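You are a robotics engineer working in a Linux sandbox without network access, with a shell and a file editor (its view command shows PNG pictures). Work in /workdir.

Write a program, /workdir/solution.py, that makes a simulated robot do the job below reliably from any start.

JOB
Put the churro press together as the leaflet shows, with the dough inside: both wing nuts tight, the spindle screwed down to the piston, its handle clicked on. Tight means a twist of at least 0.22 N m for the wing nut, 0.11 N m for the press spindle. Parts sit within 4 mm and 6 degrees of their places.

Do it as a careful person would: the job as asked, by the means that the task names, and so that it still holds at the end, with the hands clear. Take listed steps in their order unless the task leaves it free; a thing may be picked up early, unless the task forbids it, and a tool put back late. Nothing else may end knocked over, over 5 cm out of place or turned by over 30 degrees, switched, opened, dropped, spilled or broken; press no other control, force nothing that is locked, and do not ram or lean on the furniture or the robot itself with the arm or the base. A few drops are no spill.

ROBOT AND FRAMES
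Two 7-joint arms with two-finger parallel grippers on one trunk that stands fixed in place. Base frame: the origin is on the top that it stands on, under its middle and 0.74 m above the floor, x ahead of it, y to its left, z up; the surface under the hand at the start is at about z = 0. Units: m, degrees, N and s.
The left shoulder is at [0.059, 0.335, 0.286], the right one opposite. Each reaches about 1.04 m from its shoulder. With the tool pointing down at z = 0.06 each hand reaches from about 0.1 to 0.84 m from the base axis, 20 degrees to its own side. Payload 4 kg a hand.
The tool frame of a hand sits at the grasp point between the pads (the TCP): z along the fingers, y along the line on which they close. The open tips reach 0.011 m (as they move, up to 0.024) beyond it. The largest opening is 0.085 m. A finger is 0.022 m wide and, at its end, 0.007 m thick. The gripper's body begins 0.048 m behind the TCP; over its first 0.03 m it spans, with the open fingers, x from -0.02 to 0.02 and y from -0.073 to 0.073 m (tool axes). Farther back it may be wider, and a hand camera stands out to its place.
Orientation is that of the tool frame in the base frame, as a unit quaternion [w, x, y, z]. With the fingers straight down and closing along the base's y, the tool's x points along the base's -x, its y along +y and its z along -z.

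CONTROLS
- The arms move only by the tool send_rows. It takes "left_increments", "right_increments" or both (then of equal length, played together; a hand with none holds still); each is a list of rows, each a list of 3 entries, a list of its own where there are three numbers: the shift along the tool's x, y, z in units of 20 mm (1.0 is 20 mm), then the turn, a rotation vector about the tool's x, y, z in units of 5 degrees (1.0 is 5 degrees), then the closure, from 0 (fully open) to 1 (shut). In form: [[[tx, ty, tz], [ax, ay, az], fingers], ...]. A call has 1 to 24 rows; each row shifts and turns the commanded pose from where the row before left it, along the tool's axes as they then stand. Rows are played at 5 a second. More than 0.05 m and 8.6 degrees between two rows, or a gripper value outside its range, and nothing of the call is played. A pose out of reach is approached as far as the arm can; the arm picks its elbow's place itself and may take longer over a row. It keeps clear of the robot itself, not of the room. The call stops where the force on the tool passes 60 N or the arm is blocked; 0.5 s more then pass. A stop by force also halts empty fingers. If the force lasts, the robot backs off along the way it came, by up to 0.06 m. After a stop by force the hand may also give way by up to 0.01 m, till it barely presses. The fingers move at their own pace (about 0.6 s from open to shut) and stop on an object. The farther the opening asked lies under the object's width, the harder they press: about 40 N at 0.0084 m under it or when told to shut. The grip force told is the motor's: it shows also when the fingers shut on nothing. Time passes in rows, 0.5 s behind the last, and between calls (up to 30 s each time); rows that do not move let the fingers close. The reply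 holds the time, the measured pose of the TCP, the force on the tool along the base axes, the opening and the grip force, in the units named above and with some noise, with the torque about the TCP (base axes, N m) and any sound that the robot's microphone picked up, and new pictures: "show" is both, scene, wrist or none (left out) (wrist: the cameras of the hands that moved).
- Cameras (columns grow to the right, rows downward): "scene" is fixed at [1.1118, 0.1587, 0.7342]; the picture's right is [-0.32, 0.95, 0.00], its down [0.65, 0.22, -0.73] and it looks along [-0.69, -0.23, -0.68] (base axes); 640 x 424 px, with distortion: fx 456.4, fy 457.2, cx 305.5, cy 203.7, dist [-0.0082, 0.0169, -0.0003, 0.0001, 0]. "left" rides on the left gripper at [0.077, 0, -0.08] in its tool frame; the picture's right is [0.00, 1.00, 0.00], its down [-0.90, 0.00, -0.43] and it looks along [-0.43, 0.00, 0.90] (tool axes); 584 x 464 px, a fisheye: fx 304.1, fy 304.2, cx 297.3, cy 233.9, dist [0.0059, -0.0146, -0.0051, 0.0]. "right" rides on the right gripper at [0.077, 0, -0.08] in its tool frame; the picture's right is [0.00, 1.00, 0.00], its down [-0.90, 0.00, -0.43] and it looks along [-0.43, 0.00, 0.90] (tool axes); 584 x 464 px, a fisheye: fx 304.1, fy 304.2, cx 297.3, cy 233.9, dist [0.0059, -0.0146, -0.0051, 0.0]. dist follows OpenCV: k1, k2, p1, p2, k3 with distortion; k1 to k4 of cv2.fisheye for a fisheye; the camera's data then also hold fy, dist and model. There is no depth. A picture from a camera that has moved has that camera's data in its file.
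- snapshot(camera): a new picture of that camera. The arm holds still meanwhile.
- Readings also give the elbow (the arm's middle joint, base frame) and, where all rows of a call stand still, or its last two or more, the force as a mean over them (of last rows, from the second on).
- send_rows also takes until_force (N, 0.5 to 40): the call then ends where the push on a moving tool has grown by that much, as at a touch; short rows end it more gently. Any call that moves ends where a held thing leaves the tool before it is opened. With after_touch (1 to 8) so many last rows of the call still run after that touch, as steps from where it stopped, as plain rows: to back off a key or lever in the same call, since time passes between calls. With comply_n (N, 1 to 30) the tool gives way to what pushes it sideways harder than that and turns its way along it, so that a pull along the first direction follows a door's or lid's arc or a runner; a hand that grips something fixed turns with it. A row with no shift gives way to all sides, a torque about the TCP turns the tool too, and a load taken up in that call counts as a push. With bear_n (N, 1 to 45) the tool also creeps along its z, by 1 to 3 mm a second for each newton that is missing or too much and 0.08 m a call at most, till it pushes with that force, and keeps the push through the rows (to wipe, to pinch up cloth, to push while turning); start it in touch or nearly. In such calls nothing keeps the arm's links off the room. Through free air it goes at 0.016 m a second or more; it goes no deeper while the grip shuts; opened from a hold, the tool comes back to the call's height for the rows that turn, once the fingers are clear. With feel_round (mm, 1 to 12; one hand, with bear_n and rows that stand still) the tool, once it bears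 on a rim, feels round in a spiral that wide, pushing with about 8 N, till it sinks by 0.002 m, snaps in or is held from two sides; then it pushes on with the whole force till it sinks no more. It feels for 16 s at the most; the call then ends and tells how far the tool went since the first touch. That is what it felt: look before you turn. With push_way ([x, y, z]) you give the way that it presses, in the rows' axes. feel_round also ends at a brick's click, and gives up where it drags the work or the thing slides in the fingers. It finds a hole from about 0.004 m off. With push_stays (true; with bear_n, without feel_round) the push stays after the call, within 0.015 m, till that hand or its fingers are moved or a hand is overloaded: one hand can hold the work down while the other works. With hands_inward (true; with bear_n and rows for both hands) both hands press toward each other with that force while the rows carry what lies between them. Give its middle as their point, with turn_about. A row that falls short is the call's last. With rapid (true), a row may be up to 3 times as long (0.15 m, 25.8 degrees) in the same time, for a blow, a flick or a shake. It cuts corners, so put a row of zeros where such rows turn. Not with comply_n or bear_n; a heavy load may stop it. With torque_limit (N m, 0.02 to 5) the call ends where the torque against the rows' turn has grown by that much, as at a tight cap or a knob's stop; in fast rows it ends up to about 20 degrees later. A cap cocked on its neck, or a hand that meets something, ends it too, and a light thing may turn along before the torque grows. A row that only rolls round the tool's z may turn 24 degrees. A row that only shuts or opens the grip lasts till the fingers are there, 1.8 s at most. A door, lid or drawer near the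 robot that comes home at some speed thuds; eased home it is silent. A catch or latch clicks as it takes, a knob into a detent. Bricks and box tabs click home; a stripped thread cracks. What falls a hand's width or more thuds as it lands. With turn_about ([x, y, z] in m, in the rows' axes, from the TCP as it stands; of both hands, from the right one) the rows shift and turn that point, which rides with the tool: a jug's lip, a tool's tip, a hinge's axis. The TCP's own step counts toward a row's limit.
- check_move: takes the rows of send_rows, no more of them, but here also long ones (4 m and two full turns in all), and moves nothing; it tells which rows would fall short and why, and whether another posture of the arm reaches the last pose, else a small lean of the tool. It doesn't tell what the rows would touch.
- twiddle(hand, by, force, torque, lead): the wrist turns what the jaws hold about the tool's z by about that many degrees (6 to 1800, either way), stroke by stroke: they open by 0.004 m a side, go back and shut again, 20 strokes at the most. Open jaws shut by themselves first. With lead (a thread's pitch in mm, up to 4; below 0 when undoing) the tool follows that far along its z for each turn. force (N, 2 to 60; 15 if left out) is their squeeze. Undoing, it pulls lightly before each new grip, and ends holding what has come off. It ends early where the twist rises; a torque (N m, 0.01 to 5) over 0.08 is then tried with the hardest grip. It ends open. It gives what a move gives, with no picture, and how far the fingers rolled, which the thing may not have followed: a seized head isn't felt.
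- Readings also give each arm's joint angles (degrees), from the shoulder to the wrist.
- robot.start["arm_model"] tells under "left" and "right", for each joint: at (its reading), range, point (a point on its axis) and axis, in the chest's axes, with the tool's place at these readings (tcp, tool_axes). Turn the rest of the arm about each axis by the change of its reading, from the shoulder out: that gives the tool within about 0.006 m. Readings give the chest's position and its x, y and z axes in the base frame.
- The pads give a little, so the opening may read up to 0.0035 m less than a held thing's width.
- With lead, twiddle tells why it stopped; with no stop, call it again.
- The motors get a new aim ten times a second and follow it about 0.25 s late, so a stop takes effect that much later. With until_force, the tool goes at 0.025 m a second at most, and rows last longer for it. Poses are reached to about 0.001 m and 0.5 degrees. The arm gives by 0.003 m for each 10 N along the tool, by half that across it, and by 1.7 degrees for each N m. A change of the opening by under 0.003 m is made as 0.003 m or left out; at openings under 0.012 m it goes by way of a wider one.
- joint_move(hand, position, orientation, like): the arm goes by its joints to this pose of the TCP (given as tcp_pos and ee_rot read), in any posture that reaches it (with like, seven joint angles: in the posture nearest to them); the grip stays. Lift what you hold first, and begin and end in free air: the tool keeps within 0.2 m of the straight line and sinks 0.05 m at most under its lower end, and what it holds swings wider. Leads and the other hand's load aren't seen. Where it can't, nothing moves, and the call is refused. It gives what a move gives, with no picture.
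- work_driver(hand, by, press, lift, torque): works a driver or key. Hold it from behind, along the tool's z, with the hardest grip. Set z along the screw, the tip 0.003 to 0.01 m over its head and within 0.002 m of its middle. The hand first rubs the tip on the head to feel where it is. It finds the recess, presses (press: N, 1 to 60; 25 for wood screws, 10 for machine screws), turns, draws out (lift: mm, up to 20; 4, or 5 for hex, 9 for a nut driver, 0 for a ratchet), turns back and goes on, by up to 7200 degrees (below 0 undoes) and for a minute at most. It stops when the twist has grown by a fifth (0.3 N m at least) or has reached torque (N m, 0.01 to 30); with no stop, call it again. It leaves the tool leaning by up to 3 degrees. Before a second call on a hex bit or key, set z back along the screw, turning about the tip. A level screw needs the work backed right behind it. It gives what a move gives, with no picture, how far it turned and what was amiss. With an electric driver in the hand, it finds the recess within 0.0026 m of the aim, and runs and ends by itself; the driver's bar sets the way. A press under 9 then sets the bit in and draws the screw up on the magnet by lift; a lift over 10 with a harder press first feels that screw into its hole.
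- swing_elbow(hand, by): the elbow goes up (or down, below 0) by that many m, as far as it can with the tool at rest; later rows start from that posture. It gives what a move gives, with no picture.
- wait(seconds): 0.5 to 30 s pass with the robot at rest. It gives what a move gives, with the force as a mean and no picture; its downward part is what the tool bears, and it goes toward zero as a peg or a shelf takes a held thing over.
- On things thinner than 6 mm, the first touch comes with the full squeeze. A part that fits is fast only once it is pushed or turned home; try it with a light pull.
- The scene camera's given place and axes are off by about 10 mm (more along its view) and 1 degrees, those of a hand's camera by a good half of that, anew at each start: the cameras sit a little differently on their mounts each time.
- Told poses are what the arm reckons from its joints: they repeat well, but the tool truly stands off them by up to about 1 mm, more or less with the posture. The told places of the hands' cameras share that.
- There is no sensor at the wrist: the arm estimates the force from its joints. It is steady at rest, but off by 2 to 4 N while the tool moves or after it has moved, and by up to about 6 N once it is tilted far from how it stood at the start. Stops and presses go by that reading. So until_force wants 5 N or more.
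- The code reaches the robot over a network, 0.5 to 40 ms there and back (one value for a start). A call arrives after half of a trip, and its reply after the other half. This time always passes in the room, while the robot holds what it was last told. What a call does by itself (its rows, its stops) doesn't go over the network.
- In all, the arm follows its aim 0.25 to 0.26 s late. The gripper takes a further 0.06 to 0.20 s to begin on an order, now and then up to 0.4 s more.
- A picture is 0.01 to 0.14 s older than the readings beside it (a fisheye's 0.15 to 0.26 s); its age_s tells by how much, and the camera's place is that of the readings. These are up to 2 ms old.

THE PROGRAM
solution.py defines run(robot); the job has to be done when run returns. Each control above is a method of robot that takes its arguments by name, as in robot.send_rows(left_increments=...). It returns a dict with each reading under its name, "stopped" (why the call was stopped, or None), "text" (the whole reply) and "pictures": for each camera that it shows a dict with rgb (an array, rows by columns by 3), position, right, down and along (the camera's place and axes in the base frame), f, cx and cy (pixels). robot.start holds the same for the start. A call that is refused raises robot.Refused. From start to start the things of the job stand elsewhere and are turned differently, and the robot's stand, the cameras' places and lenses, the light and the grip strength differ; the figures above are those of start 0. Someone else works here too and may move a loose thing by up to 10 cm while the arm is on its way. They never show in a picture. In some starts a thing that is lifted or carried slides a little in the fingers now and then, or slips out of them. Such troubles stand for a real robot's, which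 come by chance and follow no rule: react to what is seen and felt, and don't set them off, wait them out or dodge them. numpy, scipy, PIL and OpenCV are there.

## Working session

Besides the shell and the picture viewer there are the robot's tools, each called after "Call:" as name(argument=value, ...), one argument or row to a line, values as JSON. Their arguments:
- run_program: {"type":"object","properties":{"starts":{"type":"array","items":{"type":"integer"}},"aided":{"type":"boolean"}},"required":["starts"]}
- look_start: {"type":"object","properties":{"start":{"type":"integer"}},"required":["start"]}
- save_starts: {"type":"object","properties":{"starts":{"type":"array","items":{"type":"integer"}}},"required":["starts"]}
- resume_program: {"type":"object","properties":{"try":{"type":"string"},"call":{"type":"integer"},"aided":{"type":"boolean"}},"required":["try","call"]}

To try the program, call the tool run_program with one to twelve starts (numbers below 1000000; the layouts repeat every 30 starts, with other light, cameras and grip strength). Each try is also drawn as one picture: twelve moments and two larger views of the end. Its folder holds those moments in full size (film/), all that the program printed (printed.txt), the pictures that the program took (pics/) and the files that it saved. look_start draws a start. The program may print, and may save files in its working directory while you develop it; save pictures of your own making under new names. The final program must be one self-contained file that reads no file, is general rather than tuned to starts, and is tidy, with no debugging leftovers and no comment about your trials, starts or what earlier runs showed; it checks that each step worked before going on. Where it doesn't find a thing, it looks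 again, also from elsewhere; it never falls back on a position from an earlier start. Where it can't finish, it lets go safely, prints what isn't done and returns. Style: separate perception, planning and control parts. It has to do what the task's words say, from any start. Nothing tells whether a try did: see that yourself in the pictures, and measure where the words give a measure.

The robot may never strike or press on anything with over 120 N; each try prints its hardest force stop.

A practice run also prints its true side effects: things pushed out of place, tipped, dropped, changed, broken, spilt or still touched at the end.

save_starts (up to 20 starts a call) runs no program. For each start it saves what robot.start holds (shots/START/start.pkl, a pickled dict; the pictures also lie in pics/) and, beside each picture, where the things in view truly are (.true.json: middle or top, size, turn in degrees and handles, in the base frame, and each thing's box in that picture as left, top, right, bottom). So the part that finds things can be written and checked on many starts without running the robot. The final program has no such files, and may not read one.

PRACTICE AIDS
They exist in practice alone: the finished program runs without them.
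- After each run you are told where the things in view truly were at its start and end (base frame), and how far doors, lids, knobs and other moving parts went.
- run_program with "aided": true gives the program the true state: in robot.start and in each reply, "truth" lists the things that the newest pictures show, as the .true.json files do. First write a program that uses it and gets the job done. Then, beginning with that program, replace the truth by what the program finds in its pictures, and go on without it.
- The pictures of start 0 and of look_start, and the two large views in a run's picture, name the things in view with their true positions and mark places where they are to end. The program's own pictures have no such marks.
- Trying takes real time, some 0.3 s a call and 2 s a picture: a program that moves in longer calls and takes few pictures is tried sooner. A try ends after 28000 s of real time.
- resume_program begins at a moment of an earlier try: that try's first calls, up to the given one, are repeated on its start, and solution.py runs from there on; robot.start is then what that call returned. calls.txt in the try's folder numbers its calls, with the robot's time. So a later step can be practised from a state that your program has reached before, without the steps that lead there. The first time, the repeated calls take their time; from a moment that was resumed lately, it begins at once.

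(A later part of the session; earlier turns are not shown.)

```bash
cd /workdir; cat src/2_perception.py; cat dev/hook.py dev/rl.sh dev/inject.py dev/tumble.py dev/cfg.py
```

```text
# ======================================================================================================
# Perception
# ======================================================================================================

# Each colour is a range of brightness, of red over green and of yellow over blue (logarithms, the table is 0).
COLOURS = {
    "red": ((-3, 0.3), (0.3, 3), (-0.1, 1.2)),
    "brass": ((-2.5, 0.6), (0, 0.6), (0.38, 5)),
    "cream": ((-1.0, 0.7), (0, 0.2), (0.11, 0.45)),
    "pale": ((-0.75, 0.8), (-0.12, 0.05), (-0.17, -0.02)),
    "black": ((-4, -0.75), (-0.4, 0.15), (-0.4, 0.15)),
    "tray": ((-1.0, 0), (-0.3, -0.08), (-0.38, -0.14)),
}
GOOD_FIT = 0.55
SURE_FIT = 0.68
FEWEST_POINTS = 18
TILE = 0.035    # how far from a spot a fallen part is looked for

# How far a fit may move a thing along and turn it about its own axes (m, radians).
ON_TABLE = np.array([0.006, 0.006, 0.0015, 0.004, 0.004, 0.15])
ON_PRESS = np.array([0.004, 0.004, 0.001, 0.004, 0.004, 0.05])
IN_HAND = np.array([0.002, 0.002, 0.0004, 0.004, 0.006, 0.02])
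UNCALIBRATED = np.array([0.012, 0.012, 0.015, 0.04, 0.04, 0.1])
LOOSELY = np.array([0.006, 0.006, 0.006, 0.08, 0.08, 0.2])
TUMBLED = np.array([0.008, 0.008, 0.008, 0.15, 0.15, 0.15])
MOUNT = np.array([0.006, 0.006, 0.006, 0.012, 0.012, 0.012])


class Camera:
    """What is learnt about one camera: the colour of the table in its pictures and how it sits on its mount."""

    def __init__(self, picture):
        pixels = np.log(picture["rgb"][::4, ::4].reshape(-1, 3) + 1.0)
        light = pixels.mean(1)
        pixels = pixels[(light >= np.percentile(light, 75)) & (light <= np.percentile(light, 97))]
        warmth = pixels[:, 0] - pixels[:, 2]
        low, high = np.percentile(warmth, [45, 90])
        self.white = np.exp(np.median(pixels[(warmth >= low) & (warmth <= high)], 0))
        self.mount = np.eye(4)


class View:
    """One picture, with the hand that shows in it."""

    def __init__(self, picture, camera, hand=None):
        self.picture, self.camera, self.hand = picture, camera, hand
        self.told = frame(picture["position"], np.stack([picture[k] for k in ("right", "down", "along")], 1))
        self.image = ((picture["rgb"] + 1.0) / camera.white).astype(np.float32)

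    @property
    def eye(self):
        return (self.told @ self.camera.mount)[:3, 3]

    def project(self, points, mount=None):
        lens, k = self.picture, self.picture["dist"]
        pose = self.told @ (self.camera.mount if mount is None else mount)
        x, y, z = np.moveaxis(carry(inv(pose), points), -1, 0)
        if lens["model"] == "fisheye":
            radius = np.maximum(np.hypot(x, y), 1e-9)
            angle = np.arctan2(radius, z)
            scale = angle * np.polyval([*k[::-1], 1], angle ** 2) / radius
        else:
            z = np.maximum(z, 1e-3)
            scale = np.polyval([k[4], k[1], k[0], 1], np.minimum((x * x + y * y) / (z * z), 2)) / z
        return np.stack([lens["cx"] + lens["f"] * x * scale, lens["cy"] + lens["fy"] * y * scale], -1)

    def frames(self, pixels):
        size = np.array(self.image.shape[1::-1])
        return (np.abs(pixels - size / 2) < size / 2 - 6).all(-1) & (norm(pixels - size / 2, axis=-1) < 0.55 * size[0])

    def shows(self, points, others=()):
        """Which points lie in the picture with neither the hand nor another thing before them."""
        free = self.frames(self.project(points))
        for thing in [*others, self.hand] if self.hand else others:
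            free &= ~hides(thing, points, self.eye, 0.7 * MM)
        return free

    def sample(self, pixels, image=None):
        pixels = np.clip(pixels, -50, 2000).astype(np.float32)
        return cv2.remap(self.image if image is None else image, pixels[..., 0], pixels[..., 1], cv2.INTER_LINEAR,
                         borderMode=cv2.BORDER_REPLICATE)

    def top_view(self, grid, plane):
        """The picture as it would look from straight above this plane if everything in it lay on the plane."""
        pixels = self.project(carry(plane, np.dstack([grid, np.zeros(grid.shape[:2])])))
        inside = self.frames(pixels)
        step = np.median(norm(np.diff(pixels, axis=0), axis=2)[inside[1:]]) if inside[1:].any() else 1
        return self.sample(pixels, cv2.GaussianBlur(self.image, (0, 0), max(0.5, 0.4 * step))), inside


def hides(thing, points, eye, grow):
    to_own = inv(thing.pose)
    start = carry(to_own, points)
    way = carry(to_own, eye) - start
    return np.any([shape.stops(start, way, grow) for shape in thing.model.shapes], 0)


def has_colour(image, colour):
    """1 where the image has that colour, else 0. "busy" is the restless look of knurled steel."""
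    if colour == "busy":
        grey = image.mean(-1)
        mean, square = cv2.blur(grey, (5, 5)), cv2.blur(grey * grey, (5, 5))
        return ((square - mean * mean > (0.1 * mean) ** 2) & (image[..., 0] < 1.25 * image[..., 2])).astype(np.float32)
    red, green, blue = np.moveaxis(np.log(np.maximum(image, 1e-3)), -1, 0)
    values = ((red + green + blue) / 3, red - green, (red + green) / 2 - blue)
    return np.all([(v > low) & (v < high) for v, (low, high) in zip(values, COLOURS[colour])], 0).astype(np.float32)


def square_grid(centre, radius, step):
    line_up = np.arange(-round(radius / step), round(radius / step) + 1) * step
    return np.stack(np.meshgrid(centre[0] + line_up, centre[1] + line_up, indexing="ij"), -1)


def edge_directions(image):
    """The direction of the edge at each pixel as cosine and sine of twice its angle, faded where it is weak."""
    along_x, along_y = (cv2.Sobel(np.sqrt(image), cv2.CV_32F, dx, dy) / 8 for dx, dy in ((0, 1), (1, 0)))
    xx, yy, xy = (along_x ** 2).sum(2), (along_y ** 2).sum(2), (along_x * along_y).sum(2)
    strength = xx + yy + 0.03 ** 2
    return (xx - yy) / strength, 2 * xy / strength


def propose(model, view, centre, radius, z, count, yaws=range(0, 180, 4)):
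    """The likeliest upright poses within a square, from the model's level edges and colours."""
    step = max(1.5 * MM, 0.012 * max(norm(shape.lines("t")[0][0][0, :2]) for shape in model.shapes) * 2.2)
    rim = int(norm(rims(model)[:, :2], axis=1).max() / step) + 12
    grid = square_grid(centre, radius + rim * step, step)
    size = len(grid) - 2 * rim
    edges, paints = [], []
    for shape in model.shapes:
        lines = shape.lines([letter for letter in shape.edges if letter in "tb"])
        if lines or shape.colour:
            image, inside = view.top_view(grid, shift(z=z + shape.top))
            cosine, sine = (channel * inside for channel in edge_directions(image))
            edges += [(cosine, sine, point, tangent) for points, tangents in lines
                      for point, tangent in zip(points[::2], tangents[::2])]
            if shape.colour:
                paint = has_colour(image, shape.colour) * inside
                paints += [(paint, point) for point in shape.face()]
    best, best_yaw = np.full((size, size), -np.inf), np.zeros((size, size))
    for yaw in [0] if model.is_round else yaws:
        spin = turn("z", yaw)[:2, :2]

        def window(channel, point):
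            i, j = rim + np.rint(spin @ point[:2] / step).astype(int)
            return channel[i:i + size, j:j + size]

        score = np.zeros((size, size), np.float32)
        for cosine, sine, point, tangent in edges:
            angle = 2 * (np.arctan2(tangent[1], tangent[0]) + np.radians(yaw))
            score -= window(cosine, point) * float(np.cos(angle) / len(edges))
            score -= window(sine, point) * float(np.sin(angle) / len(edges))
        for paint, point in paints:
            score += window(paint, point) / len(paints)
        best_yaw[score > best] = yaw
        best = np.maximum(best, score)
    poses, near = [], int(0.012 / step)
    for _ in range(count):
        i, j = np.unravel_index(np.argmax(best), best.shape)
        poses.append(shift(*grid[rim + i, rim + j], z) @ turn("z", best_yaw[i, j]))
        best[max(0, i - near):i + near + 1, max(0, j - near):j + near + 1] = -np.inf
    return poses


@dataclass
class Trace:
    """Points of a model's outline and the edges of one picture that they are paired with."""
    view: View
    points: np.ndarray
    pixels: np.ndarray
    normals: np.ndarray
    weights: np.ndarray

    def misses(self, pose, mount=None):
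        return ((self.view.project(carry(pose, self.points), mount) - self.pixels) * self.normals).sum(1)

    def hits(self, pose):
        return (np.abs(self.misses(pose)) < 1.1) * np.minimum(1, 3 * self.weights)


def near_edges(model, eye):
    """Points and tangents along the edges that the model does not itself hide from an eye in its own frame."""
    lines = [found for shape in model.shapes for found in shape.lines(shape.edges, eye)]
    points, tangents = (np.vstack(column) for column in zip(*lines))
    seen = ~hides(Thing(model, np.eye(4)), points, eye, -0.3 * MM)
    return points[seen], tangents[seen]


def outline(thing, view, others):
    """The points of the thing's outline that the view shows, in its own frame, their pixels and normals there."""
    points, tangents = near_edges(thing.model, carry(inv(thing.pose), view.eye))
    world = carry(thing.pose, points)
    seen = view.shows(world, others)
    pixels = view.project(world[seen])
    along = view.project(carry(thing.pose, points + 1e-4 * tangents)[seen]) - pixels
    return points[seen], pixels, along[:, ::-1] * (-1, 1) / (norm(along, axis=1, keepdims=True) + 1e-12)


def edge_peaks(view, pixels, normals, span):
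    """Steps across an outline and, for each of its points, how sure it is that an edge lies at each step."""
    steps = np.arange(-span - 2, span + 2.01, 0.25)
    across, along = pixels[:, None] + normals[:, None] * steps[:, None], normals[:, None, ::-1] * (1, -1)
    profile = sum(view.sample(across + k * along) for k in (-1, 0, 1)) / 3
    slope = 4 * norm(gaussian_filter1d(profile, 2.8, axis=1, order=1), axis=2)
    slope /= np.sqrt(gaussian_filter1d(profile.mean(2), 8, axis=1))
    peak = (slope >= np.roll(slope, 1, 1)) & (slope > np.roll(slope, -1, 1)) & (np.abs(steps) <= span)
    excess = np.maximum(slope - 0.02, 0)
    return steps, peak * excess / (excess + 0.04)


def trace(thing, view, others, span=2):
    """Pairs each visible point of the thing's outline with an edge within span pixels."""
    points, pixels, normals = outline(thing, view, others)
    if len(points) == 0:
        return Trace(view, points, pixels, normals, np.zeros(0))
    steps, peaks = edge_peaks(view, pixels, normals, span)
    pick = np.argmax(peaks * np.exp(-0.85 * (steps / span) ** 2), 1)
    return Trace(view, points, pixels + normals * steps[pick, None], normals, peaks[np.arange(len(points)), pick])


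def sweep(thing, view, others, slack):
    """Tries all shifts and headings within the slack and gives the one that puts most of the outline on edges."""
    points, pixels, normals = outline(thing, view, others)
    if len(points) == 0:
        return np.zeros(6)
    found = Trace(view, points, pixels, normals, None)
    rates = np.stack([found.misses(thing.pose @ nudge(1e-5 * unit)) / 1e-5 for unit in np.eye(6)])
    travel = np.sqrt((rates ** 2).mean(1)) * slack
    span = min(np.ceil(np.abs(rates.T * slack).sum(1).max()), 40)
    steps, peaks = edge_peaks(view, pixels, normals, span)
    best, rows = np.zeros(6), np.arange(len(points))
    counts = np.clip(np.rint(travel / 0.8), 0, (9, 9, 3, 0, 0, 3)).astype(int)
    reach = slack * (counts > 0)
    for _ in range(2):
        pace = reach / np.maximum(counts, 1)
        blur = max(0.7, 0.5 * (pace * travel / np.maximum(slack, 1e-9)).max())
        merit = gaussian_filter1d(peaks, 4 * blur, axis=1) * 10 * blur
        tries = np.stack(np.meshgrid(*(np.arange(-n, n + 1) for n in counts)), -1).reshape(-1, 6) * pace + best
        index = np.clip(np.rint((tries @ rates - steps[0]) * 4), 0, len(steps) - 1).astype(int)
        score = np.minimum(merit, 1)[rows, index].mean(1) - 0.03 * ((tries / np.maximum(slack, 1e-9)) ** 2).sum(1)
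        best, reach, counts = tries[np.argmax(score)], pace * 1.5, np.minimum(counts, 3)
    return best


def solve(misses, weights, slack, values, tolerance):
    """Robust least squares; slack tells how far each value is expected to stray from zero.

    Neighbouring edge points share their errors, so together they count only as a few dozen would.
    """
    for _ in range(3):
        miss = misses(values)
        slope = np.stack([(misses(values + 1e-5 * unit) - miss) / 1e-5 for unit in np.eye(len(values))], 1)
        trust = weights / (1 + (miss / tolerance) ** 2) * 400 / max(len(miss), 40)
        firmness = 1 / np.maximum(slack, 1e-6) ** 2
        values = values - np.linalg.solve(slope.T * trust @ slope + np.diag(firmness),
                                          slope.T * trust @ miss + firmness * values)
    return values


def quality(thing, view, others):
    """From 0 to 1: how much of the outline lies on edges."""
    found = trace(thing, view, others)
    return found.hits(thing.pose).mean() if len(found.points) >= FEWEST_POINTS else 0.0


def likeness(thing, view, others):
    """From 0.2 to 1: how much of the thing's faces has its colour."""
    shares = []
    for shape in thing.model.shapes:
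        if shape.colour in COLOURS:
            face = carry(thing.pose, shape.face())
            face = face[view.shows(face, others) & ~hides(thing, face, view.eye, -0.3 * MM)]
            if len(face):
                shares += list(has_colour(view.sample(view.project(face)[None]), shape.colour)[0])
    return min(1, 0.2 + np.mean(shares)) if shares else 1


def fit(thing, view, others, slack):
    """The thing, moved so that its outline lies on the picture's edges."""
    slack = slack * [1, 1, 1, 1, 1, not thing.model.is_round]
    values = sweep(thing, view, others, slack)
    for _ in range(2):
        found = trace(Thing(thing.model, thing.pose @ nudge(values)), view, others)
        if len(found.points) < FEWEST_POINTS:
            return Thing(thing.model, thing.pose)
        values = solve(lambda v: found.misses(thing.pose @ nudge(v)), found.weights, slack / 2, values, 0.6)
    moved = Thing(thing.model, thing.pose @ nudge(values))
    moved.worth = quality(moved, view, others)
    return moved


def share_shown(thing, view, others):
    """How much of the thing's top the view shows."""
    tops = [points for shape in thing.model.shapes if shape.edges for points, _ in shape.lines("t")]
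    return view.shows(carry(thing.pose, np.vstack(tops)), others).mean()


def search(model, view, centre, radius, z, others):
    """Things of this model that stand upright at about height z near the centre."""
    fits = [fit(Thing(model, pose), view, others, ON_TABLE) for pose in propose(model, view, centre, radius, z, 3)]
    for thing in fits:
        thing.worth *= likeness(thing, view, others)
    return [thing for thing in fits if thing.worth > GOOD_FIT and share_shown(thing, view, others) > 0.6]
< truncated lines 305-455 >
...odel that lies in any attitude near one of these spots, or None."""
    poses = [pose for view in views for pose in distinct(
        model, [entry for spot in spots for entry in propose_fallen(model, view, spot)], 8 + len(spots))]
    fits = [fit_to_all(model, pose, views, others) for pose in poses]
    poses = distinct(model, [(score, thing.pose) for score, thing in fits if is_plausible(thing, views, others)], 3)
    fits = [polish(model, pose, views, others) for pose in poses]
    return max((entry for entry in fits if entry[1].worth > SURE_FIT and is_plausible(entry[1], views, others)),
               key=lambda entry: entry[0], default=(0, None))[1]


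def align(view, stand):
    """Shifts the scene camera so that it sees the stand where that is."""
    view.camera.mount = np.eye(4)
    seen = propose(STAND, view, stand.place, 0.06, 0, 1)[0]
    view.camera.mount = inv(view.told) @ shift(*stand.place - seen[:3, 3]) @ view.told


def find_leaflet(views):
    """The leaflet as the clearest of these pictures of the scene shows it."""
    found = [(Thing(LEAFLET, propose(LEAFLET, view, (0.3, 0), 0.45, 0, 1, range(0, 360, 3))[0]), view) for view in views]
    return max(found, key=lambda entry: likeness(*entry, ()))[0]


def novelties(before, now, known):
    """Places on the table where the scene camera sees something that it did not see before and that is not known."""
    grid, plane = square_grid((0.45, 0), 0.6, 3 * MM), shift(z=0.015)
    (old, inside), (new, _) = before.top_view(grid, plane), now.top_view(grid, plane)
    old, new = (np.log(cv2.GaussianBlur(image, (0, 0), 0.8) + 0.05) for image in (old, new))
    change = norm(new - old - np.median((new - old)[inside], 0), axis=2)
    old_relief, new_relief = (norm(image - cv2.GaussianBlur(image, (0, 0), 8), axis=2) for image in (old, new))
    points = np.insert(grid.reshape(-1, 2), 2, plane[2, 3], 1)
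    inside &= ~np.any([hides(thing, points, now.eye, 0.012) for thing in known], 0).reshape(inside.shape)
    fresh = np.clip(np.minimum(change, new_relief) - 0.06, 0, 0.15) * inside * (new_relief > old_relief)
    fresh, places = cv2.GaussianBlur(fresh, (0, 0), 5), []
    while len(places) < 5 and fresh.max() > 0.01:
        places.append(grid[np.unravel_index(np.argmax(fresh), fresh.shape)])
        fresh[norm(grid - places[-1], axis=2) < 0.06] = 0
    return places


class Bench:
    """What is known of the things on the table."""

    def __init__(self, shoulders):
        self.arm_bases = [Thing(ARM_BASE, shift(*shoulder[:2])) for shoulder in shoulders]
        self.leaflet = []
        self.stand = None
        self.trays = []
        self.loose = []
        self.fitted = {}

    def parts_on(self, stand):
        """The fitted parts as they would lie on this stand."""
        pose = facing(stand, heading(self.stand.pose))
        return [Thing(part.model, pose @ on_stand) for part, on_stand in self.fitted.items()]

    def press(self):
        """The stand and the parts on it, by name."""
        return {"stand": self.stand, **dict(zip((part.name for part in self.fitted), self.parts_on(self.stand)))}

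    def things(self, without=None):
        return [thing for thing in [*self.press().values(), *self.loose] if thing is not without]

    def obstacles(self):
        return [*self.things(), *self.leaflet]

    def top(self):
        return surfaces(self.press().values())[:, 2].max()

    def resting_places(self):
        """Points on and around the press where a fallen part may have come to rest."""
        low = np.insert(square_grid((0, 0), 2 * TILE, 2 * TILE).reshape(-1, 2), 2, 0.008, 1)
        high = [(x * MM, 0, z) for x in (-STUD, 0, STUD) for z in np.arange(0.065, self.top(), 0.03)]
        return carry(self.stand.pose, [*low, *high])

    def seat(self, part, height):
        """Where the part's foot lies at this height (mm) on the stand, centred on what guides it."""
        guide = self.press()[part.guide].pose
        centre = self.stand.pose if part.guide == "stand" else shift(*guide[:2, 3] - self.stand.place[:2]) @ self.stand.pose
        return centre @ shift(part.x * MM, 0, height * MM)

    def see_stand(self, view, held=()):
        """Brings the stand's pose up to date. Tells whether the view showed it."""
        def fitted(pose):
            stand = Thing(STAND, at_height(upright(facing(Thing(STAND, pose), heading(self.stand.pose))), 0))
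            return fit(stand, view, [*self.parts_on(stand), *held], ON_PRESS)

        stand = fitted(self.stand.pose)
        if stand.worth < 0.7:
            stand = max(stand, *map(fitted, propose(STAND, view, self.stand.place, 0.12, 0, 2)), key=lambda s: s.worth)
        if stand.worth > GOOD_FIT:
            self.stand = stand
        return stand.worth > GOOD_FIT

    def see_part(self, part, view, slack, held=()):
        """Fits a part that is on the stand."""
        press = self.press()
        thing = press.pop(part.name)
        return fit(thing, view, [*press.values(), *held], slack)

    def survey(self, view, centre, radius):
        """Brings the loose parts near the centre up to date."""
        wanted = [part.model for part in PARTS if part not in self.fitted]
        press = list(self.press().values())
        unseen = [thing for thing in self.loose
                  if np.abs(thing.place[:2] - centre[:2]).max() > radius or share_shown(thing, view, press) < 0.8]
        found = [thing for model in dict.fromkeys(wanted) for thing in search(model, view, centre, radius, TRAY_FLOOR, press)]
        self.loose = []
        for thing in sorted(found + unseen, key=lambda t: 0.05 * (t in unseen) - t.worth):
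            if thing.model in wanted and clearance([thing], surfaces(self.things())) > -1 * MM:
                wanted.remove(thing.model)
                self.loose.append(thing)


# ---- development hook (not part of the final program) ----
import sys, pickle, time, traceback
_N={'churro press stand':STAND,'star nozzle':NOZZLE,'press barrel':BARREL,'churro dough plug':DOUGH,'press piston':PISTON,'press crossbar':CROSSBAR,'wing nut':NUT,'press spindle':SPINDLE,'press handle':HANDLE}
_NM={STAND:'stand',NOZZLE:'nozzle',BARREL:'barrel',DOUGH:'dough',PISTON:'piston',CROSSBAR:'crossbar',NUT:'nut',SPINDLE:'spindle',HANDLE:'handle'}
_S=dict(truth=[],n=0,fits=[],pics={},t=0)
_log=open('log.txt','w')
def _w(*a): print(*a,file=_log,flush=True)
def _where(k=3):
    fs=[f.name for f in traceback.extract_stack()[:-2] if f.name not in('<genexpr>','<listcomp>','<lambda>','_call','_fit','run','_run','<module>')]
    return '.'.join(fs[-k:])
_call0=Link.call
def _call(self,control,**a):
    r=_call0(self,control,**a); _S['n']+=1
    if r.get('truth') is not None: _S['truth']=r['truth']
    side=a.get('hand') or a.get('camera') or ('left' if 'left_increments' in a else 'right'); l=self.readings
    if side=='scene' or control=='check_move': _w(_S['n'],control,side,r['text'][:150] if control=='check_move' else ''); return r
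    T=frame(l[side+'_tcp_pos'],Rotation.from_quat(np.roll(l[side+'_ee_rot'],-1)).as_matrix())
    rows=a.get(side+'_increments'); opt=' '.join(f'{k}={v}' for k,v in a.items() if k in('until_force','bear_n','feel_round','torque_limit'))
    extra=' | '.join(x for x in r['text'].split('\n') if x.startswith('heard') or 'first touch' in x)
    if control!='snapshot':
        _w(f"{_S['n']} t{l['time_s']:.0f} {side[0].upper()} {_where()} {control if control!='send_rows' else len(rows)} {opt} p{(T[:3,3]*1e3).round(1).tolist()} y{yaw_of(T):.0f} J7 {l[side+'_joint angles'][6]:.0f} J3 {l[side+'_joint angles'][2]:.0f} e{l[side+'_elbow'][2]:.2f} F{l[side+'_contact_force']} T{l[side+'_torque'][2]} g{l[side+'_finger_gap']*1e3:.1f}/{l[side+'_grasp_force']}",(r['stopped'] or '')[:110],extra)
    else: _w(_S['n'],'snapshot',side,_where(2))
    return r
Link.call=_call
_fit0=fit
def _fit(thing,view,others,slack):
    if _S.get('quiet'): return _fit0(thing,view,others,slack)
    out=_fit0(thing,view,others,slack); w=_where(2); m=thing.model
    tr=[t for t in _S['truth'] if _N.get(t['name']) is m]; e=''; tp=None
    if tr:
        c=carry(out.pose,(0,0,m.height/2)); t=min(tr,key=lambda t:norm(c-t['centre'])); tp=t
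        e=f"err{((c[:2]-t['centre'][:2])*1e3).round(1).tolist()} z{out.place[2]*1e3-t['foot_top_z'][0]*1e3:.1f} yaw{wrap(2*(heading(out.pose)-t['yaw']))/2 if not m.is_round else 0:.1f} ttilt{t['tilt']}"
    if 'search' not in w or out.worth>0.5:
        d=inv(thing.pose)@out.pose
        _w(f"      fit {w} {_NM[m]} q{out.worth:.2f} at{(out.place*1e3).round(1).tolist()} h{heading(out.pose):.1f} tilt{slant(out.pose):.1f} moved{(d[:3,3]*1e3).round(1).tolist()} {e}")
    key=id(view.picture['rgb'])
    if key not in _S['pics']: _S['pics'][key]=(_S['n'],view.picture)
    _S['fits'].append(dict(n=_S['pics'][key][0],where=w,model=_NM[m],guess=thing.pose,pose=out.pose,worth=out.worth,slack=slack,mount=view.camera.mount.copy(),white=view.camera.white,
        hand=view.hand and view.hand.pose,gap=view.hand and 2*view.hand.model.shapes[3].low[1],others=[(_NM[o.model],o.pose) for o in others],truth=tp))
    return out
fit=_fit
_cal0=calibrate
def calibrate(camera,sightings,bench):
    s,q=_cal0(camera,sightings,bench); m=camera.mount
    _w('      CAL',(s.place*1e3).round(1),round(heading(s.pose),1),'q%.2f'%q,(m[:3,3]*1e3).round(1),(Rotation.from_matrix(m[:3,:3]).as_rotvec()*1e3).round(1)); return s,q
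_choose0=Job.choose
def _choose(self,found):
    p=_choose0(self,found)
    _w(f'      PLAN {p.side} cost {p.cost:.1f} of {len(found)} best {min(x.cost for x in found):.1f} tilt {180-slant(p.tool):.0f} yaw {yaw_of(p.tool):.0f} at {(p.tool[:3,3]*1e3).round()}', f'way {p.way_round}' if isinstance(p,Plan) else f'w{p.width} over {p.taking is not None and round(slant(inv(p.hold)@p.taking))}'); return p
Job.choose=_choose
for _m,_a in ALL_ROUND.items(): _NM[_a]=_NM[_m]
def _vs(thing):
    m=[k for k,a in ALL_ROUND.items() if thing.model in(k,a)][0]; c=carry(thing.pose,middle_of(ALL_ROUND[m])); tr=[t for t in _S['truth'] if _N.get(t['name']) is m]
    s=f"{_NM[m]} q{thing.worth:.2f} at {(c*1e3).round()} tilt {slant(thing.pose):.0f}"
    if tr: t=min(tr,key=lambda t:norm(c-t['centre'])); s+=f" TRUE tilt {t['tilt']} err {((c-t['centre'])*1e3).round(1)}"
    return s
def _keep(kind,views,**k):
    _S.setdefault('kept',[]).append(dict(kind=kind,n=_S['n'],truth=_S['truth'],views=[dict(pic=dict(v.picture,rgb=cv2.imencode('.png',v.picture['rgb'])[1]),hand=v.hand and v.hand.pose,gap=v.hand and 2*v.hand.model.shapes[3].low[1],mount=v.camera.mount.copy(),white=v.camera.white) for v in views],**k))
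    pickle.dump(_S['kept'],open('kept.pkl','wb'))
_sf0=search_fallen
def search_fallen(model,views,spots,others):
    t0=time.time(); _S['quiet']=1; t=_sf0(model,views,spots,others); _S['quiet']=0
    _w('      SEARCH',len(views),'views',len(spots),'tiles at',(spots.mean(0)*1e3).round(),'->',t and _vs(t),f'{time.time()-t0:.0f}s')
    _keep('search',views,model=_NM[model],spots=spots,others=[(_NM[o.model],o.pose) for o in others],pose=t and t.pose); return t
_fp0=fit_pinched
def fit_pinched(thing,tool,views,others):
    _S['quiet']=1; t=_fp0(thing,tool,views,others); _S['quiet']=0; d=apart(t.pose,thing.pose)
    _w('      PINCHED',_vs(t),f'moved {d[0]*1e3:.1f} {d[1]:.0f}'); _keep('pinched',views,model=_NM[thing.model],guess=thing.pose,tool=tool,giver_gap=2*others[0].model.shapes[3].low[1],pose=t.pose); return t
_ls0=Job.likely_spots
def _ls(self,part):
    r=_ls0(self,part); _w('      SPOTS',[(x*1e3).round().astype(int).tolist() for x in r[:7]],'leaflet',[((l.place[:2]*1e3).round(),round(heading(l.pose))) for l in self.bench.leaflet],[(t['name'][-8:],t['centre'],t.get('yaw') if t['name']=='leaflet' else t['tilt']) for t in _S['truth'] if t['name']=='leaflet' or _N.get(t['name']) is part.model]); return r
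Job.likely_spots=_ls
_print=print
def print(*a,**k):
    if 'file' in k: return _print(*a,**k)
    _print(*a); _print('>>>>',*a,file=_log,flush=True)
_run0=run
def run(robot):
    t0=time.time()
    try: _run0(robot)
    except BaseException:
        _w(traceback.format_exc()); _print(traceback.format_exc()[-900:])
    pics={n:dict(p,rgb=cv2.imencode('.png',p['rgb'])[1]) for n,p in _S['pics'].values()}
    pickle.dump(dict(fits=_S['fits'],pics=pics),open('fits.pkl','wb')); _w('real',round(time.time()-t0))
#!/bin/sh
# the recovery lines of runs
for r in "$@"; do echo "== $r"; grep -E "DROP|SPOTS|SEARCH|PINCHED|PLAN.* w[0-9]|>>>>|Traceback|Error|real |fall short|blocked|hand_over.*(grip|lower)|retrieve.*(grip|lower|see_load)|fit .*retrieve" $r/log.txt | sed -E 's/^ +//; s/J7 .* F/F/; s/np.float64//g' | cut -c1-${W:-210}; done


# ---- practice only: opens the fingers at a given row of a carry ----
_play0=Arm.play
def _play(self,poses,**o):
    k=_S.get('drop')
    if k is None or not self.load: return _play0(self,poses,**o)
    if o: k=0; poses=[self.aim]*3
    if k>=len(poses): _S['drop']=k-len(poses); return _play0(self,poses,**o)
    _S['drop']=None; poses=poses[:k+3]
    while len(poses)>24: _play0(self,poses[:10]); poses=poses[10:]; k-=10
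    rows=self.rows(poses); self.gap=min(FULL_GAP,self.reading('finger_gap')+0.02)
    for r in list(rows.values())[0][k:]: r[2]=float(np.clip(1-self.gap/FULL_GAP,0,1))
    self.link.call('send_rows',**rows); self.aim=poses[-1]; lost,self.load=self.held[0],None; self.rest(3); _w('      DROP at',(poses[min(k,len(poses)-1)][:3,3]*1e3).round())
    raise Slipped(lost)
Arm.play=_play


# ---- practice only: drops parts from a tilted hand ----
_take0=Job.take
def _take(self,part):
    way=_take0(self,part); k=PARTS.index(part)
    if 'rng' not in _S:
        _S['rng']=np.random.default_rng(int(self.scenes[0].picture['rgb'].sum())+SEED); _S['todo']=set(_S['rng'].choice(CHOICE,HOW_MANY,replace=False).tolist()); _w('      TODO',_S['todo'])
    if k not in _S['todo']: return way
    _S['todo'].discard(k); rng=_S['rng']; arm=self.arm
    if rng.random()<PLAIN: _S['drop']=int(rng.integers(4,26)); return way
    lf=[t for t in self.link.robot.start['truth'] if t['name']=='leaflet']; obst=self.bench.things()+[Thing(LEAFLET,shift(*t['centre'][:2])@turn('z',t['yaw'])) for t in lf]
    self.travel(at_height(arm.aim,0.16+0.04*(part.model is BARREL)))
    arm.raise_elbow()
    for _ in range(200):
        a=rng.uniform(0,6.3); r=np.radians(rng.uniform(60,85))*np.array([np.cos(a),np.sin(a),0]); goal=shift(*rng.uniform(-0.03,0.03,2))@arm.aim@nudge([0,0,0,*r]); poses=straight(arm.aim,goal)
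        if min(room_between([Thing(gripper(0.06),p)],obst) for p in poses[::-3])>0.02 and surfaces([Thing(gripper(0.06),goal)])[:,2].min()>0.05 and norm(arm.reach.to_wrist(goal))<0.58 and arm.can_follow(poses): break
    back=arm.aim; arm.follow(poses); lost=arm.held[0]; arm.let_go(FULL_GAP); arm.rest(4); arm.follow(straight(arm.aim,back)); _w('      DROP tilted at',(lost.place*1e3).round())
    raise Slipped(lost)
Job.take=_take
SEED,CHOICE,HOW_MANY,PLAIN=1,[4,5,6,7,8],4,0.15
```

```bash
cd /workdir; W=190 dev/rl.sh runs/031_start20 runs/031_start26 | head -90
```

```text
== runs/031_start20
>>>> nozzle: done
>>>> barrel: done
>>>> dough: done
>>>> piston: done
DROP tilted at [547. 173. 148.]
>>>> crossbar: it slipped out of the fingers
SPOTS [[547, 173], [534, 246], [525, 312], [633, 51], [369, -369], [601, -80], [407, 33]] leaflet [(array([191., -30.]), 87)] [('crossbar', [0.56, 0.218, 0.011], 0)]
SEARCH 3 views 4 tiles at [547. 173.   4.] -> crossbar q0.92 at [560. 219.  12.] tilt 2 TRUE tilt 0 err [-0.5  1.   0.6] 33s
PLAN left cost 1.3 of 13 best 1.3 tilt 8 yaw 104 at [560. 216.  32.] w29.9 over False
fit fit_part.retrieve crossbar q0.95 at[559.2, 219.2, 4.0] h-75.4 tilt1.6 moved[-0.3, -0.1, -0.2] 
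fit retrieve.see_load crossbar q0.93 at[560.3, 212.2, 53.8] h-75.7 tilt0.3 moved[-0.1, -0.6, -0.4] err[-0.7, 1.3] z-0.2 yaw-0.7 ttilt0
fit retrieve.see_load crossbar q0.96 at[560.4, 212.4, 53.7] h-75.7 tilt0.4 moved[-0.2, -0.5, -0.5] err[-0.7, 1.4] z-0.3 yaw-0.7 ttilt0
>>>> crossbar: done
DROP at [622.  14. 261.]
>>>> first wing nut: it slipped out of the fingers
SPOTS [[621, -33], [630, 54], [645, 115], [649, 215], [369, -369], [601, -79], [481, -173]] leaflet [(array([191., -30.]), 87)] [('wing nut', [0.647, 0.115, 0.014], 0), ('wing nut', [0.527, 
SEARCH 3 views 4 tiles at [621. -33.   4.] -> None 29s
SEARCH 3 views 4 tiles at [630.  54.   4.] -> nut q0.94 at [647. 116.  13.] tilt 2 TRUE tilt 0 err [-0.5  1.  -1. ] 33s
PLAN left cost 3.0 of 9 best 3.0 tilt 14 yaw -92 at [646. 110.  32.] w16.7 over False
fit fit_part.retrieve nut q0.89 at[646.3, 115.3, 3.2] h-92.6 tilt2.4 moved[0.2, -0.3, 0.1] 
fit retrieve.see_load nut q0.87 at[644.4, 102.8, 51.6] h-92.4 tilt2.2 moved[0.3, -0.8, 0.1] err[-0.6, 1.2] z-0.4 yaw-0.4 ttilt0
fit retrieve.see_load nut q0.91 at[644.7, 103.5, 52.4] h-92.5 tilt1.0 moved[-0.4, -0.5, 0.9] err[-0.4, 1.6] z0.4 yaw-0.5 ttilt0
>>>> first wing nut: done
SPOTS [[630, 51], [526, 103], [369, -369], [601, -81], [461, -221], [461, -81], [461, 59]] leaflet [(array([191., -30.]), 87)] [('wing nut', [0.61, -0.135, 0.209], 0)]
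SEARCH 3 views 4 tiles at [630.  51.   4.] -> None 38s
SEARCH 3 views 4 tiles at [526. 103.   4.] -> nut q0.85 at [526. 103.  14.] tilt 1 TRUE tilt 0 err [-1.4  1.6 -0. ] 36s
PLAN left cost 13.7 of 4 best 13.2 tilt 15 yaw -92 at [525.  96.  33.] w16.7 over False
fit fit_part.retrieve nut q0.88 at[525.8, 102.3, 4.4] h-91.9 tilt1.1 moved[0.1, 0.3, 0.3] 
fit retrieve.see_load nut q0.88 at[524.7, 89.1, 52.5] h-92.1 tilt0.9 moved[-0.1, -0.8, 0.0] err[-0.3, 1.2] z0.5 yaw-0.1 ttilt0
fit retrieve.see_load nut q0.85 at[524.7, 89.2, 52.8] h-91.8 tilt1.0 moved[-0.2, -0.8, 0.3] err[-0.3, 1.3] z0.8 yaw0.2 ttilt0
>>>> second wing nut: done
DROP tilted at [506. 173. 135.]
>>>> spindle: it slipped out of the fingers
SPOTS [[506, 173], [504, 131], [478, 253], [429, 222], [432, 60], [429, 309], [630, 57]] leaflet [(array([191., -30.]), 87)] [(' spindle', [0.481, 0.277, 0.016], 78)]
SEARCH 3 views 4 tiles at [506. 173.   4.] -> None 11s
SEARCH 3 views 4 tiles at [504. 131.   4.] -> None 11s
SEARCH 3 views 4 tiles at [478. 253.   4.] -> spindle q0.73 at [479. 278.  16.] tilt 79 TRUE tilt 78 err [-1.8  1.2 -0.1] 10s
>>>> spindle: neither hand gets at it
SPOTS [[514, 276], [478, 253], [444, 297], [429, 219], [506, 173], [504, 131], [429, 60]] leaflet [(array([191., -30.]), 87)] [(' spindle', [0.481, 0.277, 0.016], 78)]
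SEARCH 3 views 4 tiles at [514. 276.   4.] -> None 11s
SEARCH 3 views 4 tiles at [478. 253.   4.] -> spindle q0.75 at [479. 278.  16.] tilt 80 TRUE tilt 78 err [-1.7  1.3  0. ] 11s
>>>> spindle: neither hand gets at it
SPOTS [[515, 276], [478, 253], [435, 291], [429, 219], [506, 173], [504, 131], [429, 60]] leaflet [(array([191., -12.]), 84)] [(' spindle', [0.481, 0.277, 0.016], 78)]
SEARCH 3 views 4 tiles at [515. 276.   4.] -> None 12s
SEARCH 3 views 4 tiles at [478. 253.   4.] -> spindle q0.73 at [479. 278.  16.] tilt 79 TRUE tilt 78 err [-2.   1.1  0.3] 14s
>>>> spindle: neither hand gets at it
SPOTS [[514, 277], [478, 253], [435, 294], [429, 219], [506, 173], [504, 131], [429, 60]] leaflet [(array([191., -30.]), 87)] [(' spindle', [0.481, 0.277, 0.016], 78)]
SEARCH 3 views 4 tiles at [514. 277.   4.] -> spindle q0.72 at [479. 278.  15.] tilt 81 TRUE tilt 78 err [-2.2  1.2 -0.7] 12s
PLAN left cost 26.4 of 4 best 26.4 tilt 39 yaw 174 at [503. 276.  30.] w11.7 over 120
fit fit_part.retrieve spindle q0.71 at[518.2, 276.9, 12.4] h-88.3 tilt80.7 moved[1.2, 3.2, -3.5] 
>>>> spindle: the left hand fell short by 426 mm and 59 degrees
>>>> spindle: the left hand fell short by 381 mm and 59 degrees
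>>>> spindle: the left hand fell short by 378 mm and 58 degrees
>>>> Giving up: the spindle could not be fitted. Not done: spindle, handle
Traceback (most recent call last):
real 2287
== runs/031_start26
>>>> nozzle: done
>>>> barrel: done
>>>> dough: done
>>>> piston: done
DROP at [494.  21. 256.]
>>>> crossbar: it slipped out of the fingers
SPOTS [[440, -33], [481, 7], [570, -27], [561, 33], [588, 87], [99, -258], [60, -198]] leaflet [(array([227., 201.]), 45)] [('crossbar', [0.562, 0.013, 0.019], 6)]
SEARCH 3 views 24 tiles at [440. -33.  81.] -> crossbar q0.92 at [562.  14.  18.] tilt 6 TRUE tilt 6 err [-0.3  0.9 -1.1] 94s
PLAN left cost 9.3 of 8 best 9.0 tilt 14 yaw -103 at [563.  19.  38.] w29.9 over False
fit fit_part.retrieve crossbar q0.93 at[561.0, 13.5, 11.4] h-102.8 tilt5.8 moved[-0.0, -0.4, 0.8] 
fit retrieve.see_load crossbar q0.87 at[563.2, 25.3, 60.0] h-102.7 tilt5.5 moved[0.2, -0.6, 0.2] err[-0.6, 1.0] z7.0 yaw-0.7 ttilt6
fit retrieve.see_load crossbar q0.92 at[562.9, 25.6, 60.2] h-102.7 tilt5.7 moved[0.0, -1.0, 0.5] err[-0.7, 1.2] z7.2 yaw-0.7 ttilt6
>>>> crossbar: done
DROP tilted at [597.  39. 149.]
>>>> first wing nut: it slipped out of the fingers
SPOTS [[597, 39], [636, 3], [699, 105], [222, 36], [117, -90], [96, -258], [60, -195]] leaflet [(array([227., 201.]), 45)] [('wing nut', [0.634, -0.004, 0.012], 90), ('wing nut', [0.7, 0.106
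SEARCH 3 views 4 tiles at [597.  39.   4.] -> nut q0.85 at [633.  -3.  12.] tilt 90 TRUE tilt 90 err [-0.6  0.6  0. ] 31s
PLAN left cost 16.9 of 40 best 16.9 tilt 7 yaw 110 at [627.  13.  33.] w18 over 94
fit fit_part.retrieve nut q0.83 at[642.7, 1.3, 9.6] h109.6 tilt90.1 moved[0.2, 2.8, -0.4] 
>>>> first wing nut: the fingers closed to 12.5 mm
SPOTS [[643, 0], [629, 35], [699, 105], [219, 33], [117, -90], [441, -33], [503, -140]] leaflet [(array([227., 201.]), 45)] [('wing nut', [0.626, -0.005, 0.012], 90), ('wing nut', [0.7, 0.10
SEARCH 3 views 4 tiles at [643.  -0.   4.] -> nut q0.83 at [626.  -4.  12.] tilt 94 TRUE tilt 90 err [-0.4  0.8  0.5] 31s
PLAN left cost 17.2 of 40 best 17.2 tilt 9 yaw -124 at [636.  11.  33.] w18 over 94
fit fit_part.retrieve nut q0.87 at[633.8, -9.1, 13.9] h-122.0 tilt93.8 moved[-0.7, 0.6, 0.3] 
>>>> first wing nut: the fingers closed to 12.5 mm
SPOTS [[634, -10], [629, 35], [699, 105], [225, 39], [117, -90], [96, -258], [441, -33]] leaflet [(array([227., 201.]), 45)] [('wing nut', [0.618, 0.001, 0.012], 90), ('wing nut', [0.7, 0.10
SEARCH 3 views 4 tiles at [634. -10.   4.] -> nut q0.82 at [618.   1.  13.] tilt 90 TRUE tilt 90 err [-0.4 -0.2  1. ] 37s
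PLAN right cost 18.8 of 40 best 18.2 tilt 7 yaw -176 at [635.   2.  34.] w18 over 94
fit fit_part.retrieve nut q0.79 at[618.9, -8.9, 13.5] h4.0 tilt89.5 moved[0.8, -0.3, 0.2] 
>>>> first wing nut: the fingers closed to 12.5 mm
>>>> first wing nut: the right hand fell short by 501 mm and 42 degrees
>>>> first wing nut: the right hand fell short by 499 mm and 42 degrees
```

```bash
cd /workdir; grep -n -B14 -A8 "fell short by 426" runs/031_start20/log.txt | cut -c1-260; echo; grep -n -B22 -A6 "fell short by 501" runs/031_start26/log.txt | cut -c1-260
```

```text
689-      fit survey.search spindle q0.57 at[492.9, 276.9, 2.9] h0.0 tilt0.1 moved[-0.3, -0.1, -1.1] err[11.8, -0.1] z11.9 yaw0.0 ttilt78
690-      fit survey.search handle q0.79 at[476.0, 135.3, 3.6] h87.6 tilt0.0 moved[-2.2, -0.9, -0.4] err[-2.0, 1.3] z-0.4 yaw-0.4 ttilt0
691-440 check_move left every row is in reach
692-      PLAN left cost 26.4 of 4 best 26.4 tilt 39 yaw 174 at [503. 276.  30.] w11.7 over 120
693-441 t917 L follow._play.play 23  p[534.6, 273.0, 139.1] y174 J7 1 J3 3 e0.48 F[2.1, -1.4, -0.9] T-0.06 g35.7/0.1  
694-442 t918 L fit_part.retrieve.raise_elbow swing_elbow  p[534.6, 273.0, 139.2] y174 J7 1 J3 3 e0.48 F[2.2, -1.7, -1.1] T-0.09 g35.7/0.1  
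695-443 t920 L follow._play.play 4  p[534.2, 272.7, 69.4] y174 J7 1 J3 3 e0.44 F[2.2, -1.9, -0.2] T0.04 g35.7/0.0  
696-444 snapshot left retrieve.look
697-      fit fit_part.retrieve spindle q0.71 at[518.2, 276.9, 12.4] h-88.3 tilt80.7 moved[1.2, 3.2, -3.5] 
698-445 t921 L follow._play.play 3  p[525.9, 274.2, 53.9] y174 J7 1 J3 3 e0.44 F[2.0, -1.9, -0.6] T-0.08 g35.7/0.0  
699-446 t923 L lower._play.play 9 until_force=8 p[507.6, 276.4, 31.0] y174 J7 2 J3 4 e0.45 F[2.2, -1.7, -0.7] T0.02 g35.7/0.1  
700-447 t924 L set_fingers._play.play 1  p[507.5, 276.2, 30.9] y174 J7 2 J3 4 e0.45 F[1.1, -3.2, -1.3] T-0.05 g11.0/37.8  
701-448 t925 L follow._play.play 4  p[538.6, 272.9, 69.6] y174 J7 1 J3 4 e0.44 F[1.3, -1.9, -2.0] T0.02 g11.0/38.1  
702-449 t927 L follow._play.play 23  p[539.3, 273.0, 190.4] y174 J7 1 J3 4 e0.49 F[2.6, -2.1, -0.9] T0.01 g11.0/37.9  
703:>>>> spindle: the left hand fell short by 426 mm and 59 degrees
704-450 t927 L rise._play.play 2  p[538.9, 273.1, 193.4] y174 J7 0 J3 2 e0.50 F[2.3, -1.9, -1.3] T-0.08 g11.0/38.1  
705-451 t928 L free_hand.rise.go_by_joints joint_move  p[538.9, 272.7, 193.2] y174 J7 -1 J3 -1 e0.49 F[2.7, -2.4, -1.4] T-0.08 g11.0/38.0  
706-452 t930 L follow._play.play 8  p[507.4, 276.1, 45.2] y174 J7 -1 J3 -1 e0.46 F[3.4, -1.9, -2.3] T0.07 g11.0/37.8  
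707-453 t932 L lower._play.play 7 until_force=6 p[507.6, 276.1, 30.4] y174 J7 -1 J3 -1 e0.45 F[2.3, -1.3, -0.8] T0.07 g11.0/38.1 stopped in row 6 (left hand): the force on the tool changed by as much as was asked; the commanded pose now li 
708-454 t933 L set_fingers._play.play 1  p[507.6, 276.0, 30.2] y174 J7 -1 J3 -1 e0.45 F[2.2, -1.3, -0.8] T0.06 g54.0/0.0  
709-455 t935 L rise._play.play 4  p[507.5, 275.7, 80.9] y174 J7 -1 J3 -1 e0.48 F[2.3, -1.7, -0.3] T-0.03 g54.0/0.1  
710-456 t935 L free_hand.rise.go_by_joints joint_move  p[507.5, 275.7, 80.5] y174 J7 -1 J3 -1 e0.48 F[2.3, -1.5, -0.6] T-0.03 g54.0/0.1  
711-457 t937 L follow._play.play 23  p[508.1, 276.1, 236.2] y174 J7 1 J3 4 e0.54 F[2.1, -3.0, -1.1] T-0.07 g85.1/0.0  

452-270 check_move right every row is in reach
453-271 t501 R follow._play.play 18  p[634.1, -9.7, 135.5] y-40 J7 90 J3 -57 e0.46 F[0.6, 1.1, 0.3] T0.47 g85.3/0.0  
454-272 snapshot right look_about.look
455-      SEARCH 3 views 4 tiles at [634. -10.   4.] -> nut q0.82 at [618.   1.  13.] tilt 90 TRUE tilt 90 err [-0.4 -0.2  1. ] 37s
456-      fit survey.search nut q0.97 at[698.8, 105.5, 3.4] h45.7 tilt0.0 moved[1.1, 1.9, -0.6] err[-1.2, -0.5] z-0.6 yaw0.7 ttilt0
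457-      fit survey.search nut q0.53 at[626.2, 1.8, 3.9] h13.4 tilt0.0 moved[-4.2, 0.1, -0.1] err[8.2, 0.8] z5.9 yaw9.4 ttilt90
458-273 check_move right every row is in reach
459-      PLAN right cost 18.8 of 40 best 18.2 tilt 7 yaw -176 at [635.   2.  34.] w18 over 94
460-274 t536 R follow._play.play 22  p[637.1, -0.6, 152.6] y-176 J7 -31 J3 -37 e0.44 F[1.4, 0.7, -1.0] T0.14 g42.0/0.0  
461-275 t538 R fit_part.retrieve.raise_elbow swing_elbow  p[637.2, -0.7, 153.4] y-176 J7 -27 J3 -13 e0.45 F[1.3, 0.2, -0.8] T0.09 g42.0/0.1  
462-276 t539 R follow._play.play 4  p[641.2, 1.7, 82.8] y-176 J7 -27 J3 -12 e0.43 F[1.6, -1.1, 0.3] T0.13 g42.0/0.1  
463-277 snapshot right retrieve.look
464-      fit fit_part.retrieve nut q0.79 at[618.9, -8.9, 13.5] h4.0 tilt89.5 moved[0.8, -0.3, 0.2] 
465-278 t540 R follow._play.play 3  p[639.4, 2.5, 63.2] y-176 J7 -27 J3 -12 e0.43 F[0.3, -0.3, 1.1] T0.22 g42.0/0.1  
466-279 t542 R lower._play.play 9 until_force=8 p[635.8, 1.6, 33.6] y-176 J7 -27 J3 -12 e0.42 F[-0.5, 0.4, 0.9] T0.31 g42.0/0.1  
467-280 t544 R set_fingers._play.play 1  p[635.7, 1.7, 33.3] y-176 J7 -27 J3 -12 e0.42 F[-0.5, 0.4, 1.0] T0.32 g12.5/38.6  
468->>>> first wing nut: the fingers closed to 12.5 mm
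469-281 t545 R set_fingers._play.play 1  p[635.7, 1.7, 33.3] y-176 J7 -27 J3 -12 e0.42 F[-0.4, 0.3, 1.0] T0.32 g40.7/0.0  
470-282 t546 R rise._play.play 4  p[636.0, 1.8, 84.0] y-176 J7 -27 J3 -12 e0.44 F[-0.3, 0.0, -0.2] T-0.04 g40.7/0.0  
471-283 t547 R free_hand.rise.go_by_joints joint_move  p[636.0, 1.7, 83.7] y-176 J7 -27 J3 -12 e0.44 F[-0.4, 0.0, -0.1] T-0.05 g40.7/0.0  
472-284 t549 R follow._play.play 24  p[538.0, -51.7, 392.4] y-176 J7 -27 J3 -5 e0.59 F[0.2, 0.1, 1.3] T0.07 g85.3/0.1  
473-285 t550 R follow._play.play 4  p[542.6, -90.5, 391.9] y-178 J7 -26 J3 -5 e0.61 F[1.1, 0.3, -0.5] T0.29 g85.3/0.0  
474:>>>> first wing nut: the right hand fell short by 501 mm and 42 degrees
475-286 t551 R set_fingers._play.play 1  p[542.6, -90.4, 391.8] y-178 J7 -26 J3 -5 e0.61 F[1.1, 0.4, -0.6] T0.29 g85.3/0.0  
476-287 t552 R rise._play.play 4  p[542.1, -90.7, 410.9] y-178 J7 -26 J3 -5 e0.60 F[0.3, -0.5, 0.3] T0.27 g85.3/0.0  
477-288 t553 R free_hand.rise.go_by_joints joint_move  p[542.2, -90.8, 410.9] y-178 J7 -26 J3 -5 e0.60 F[0.2, -0.4, 0.4] T0.27 g85.3/0.1  
478-289 t554 R follow._play.play 17  p[541.1, -91.1, 415.2] y-178 J7 -26 J3 -5 e0.60 F[-0.1, -0.1, 0.8] T0.25 g85.3/0.1  
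479->>>> first wing nut: the right hand fell short by 499 mm and 42 degrees
480-290 t554 R set_fingers._play.play 1  p[540.9, -91.3, 414.4] y-178 J7 -26 J3 -5 e0.60 F[0.1, -0.1, 0.9] T0.25 g85.3/0.1  
```

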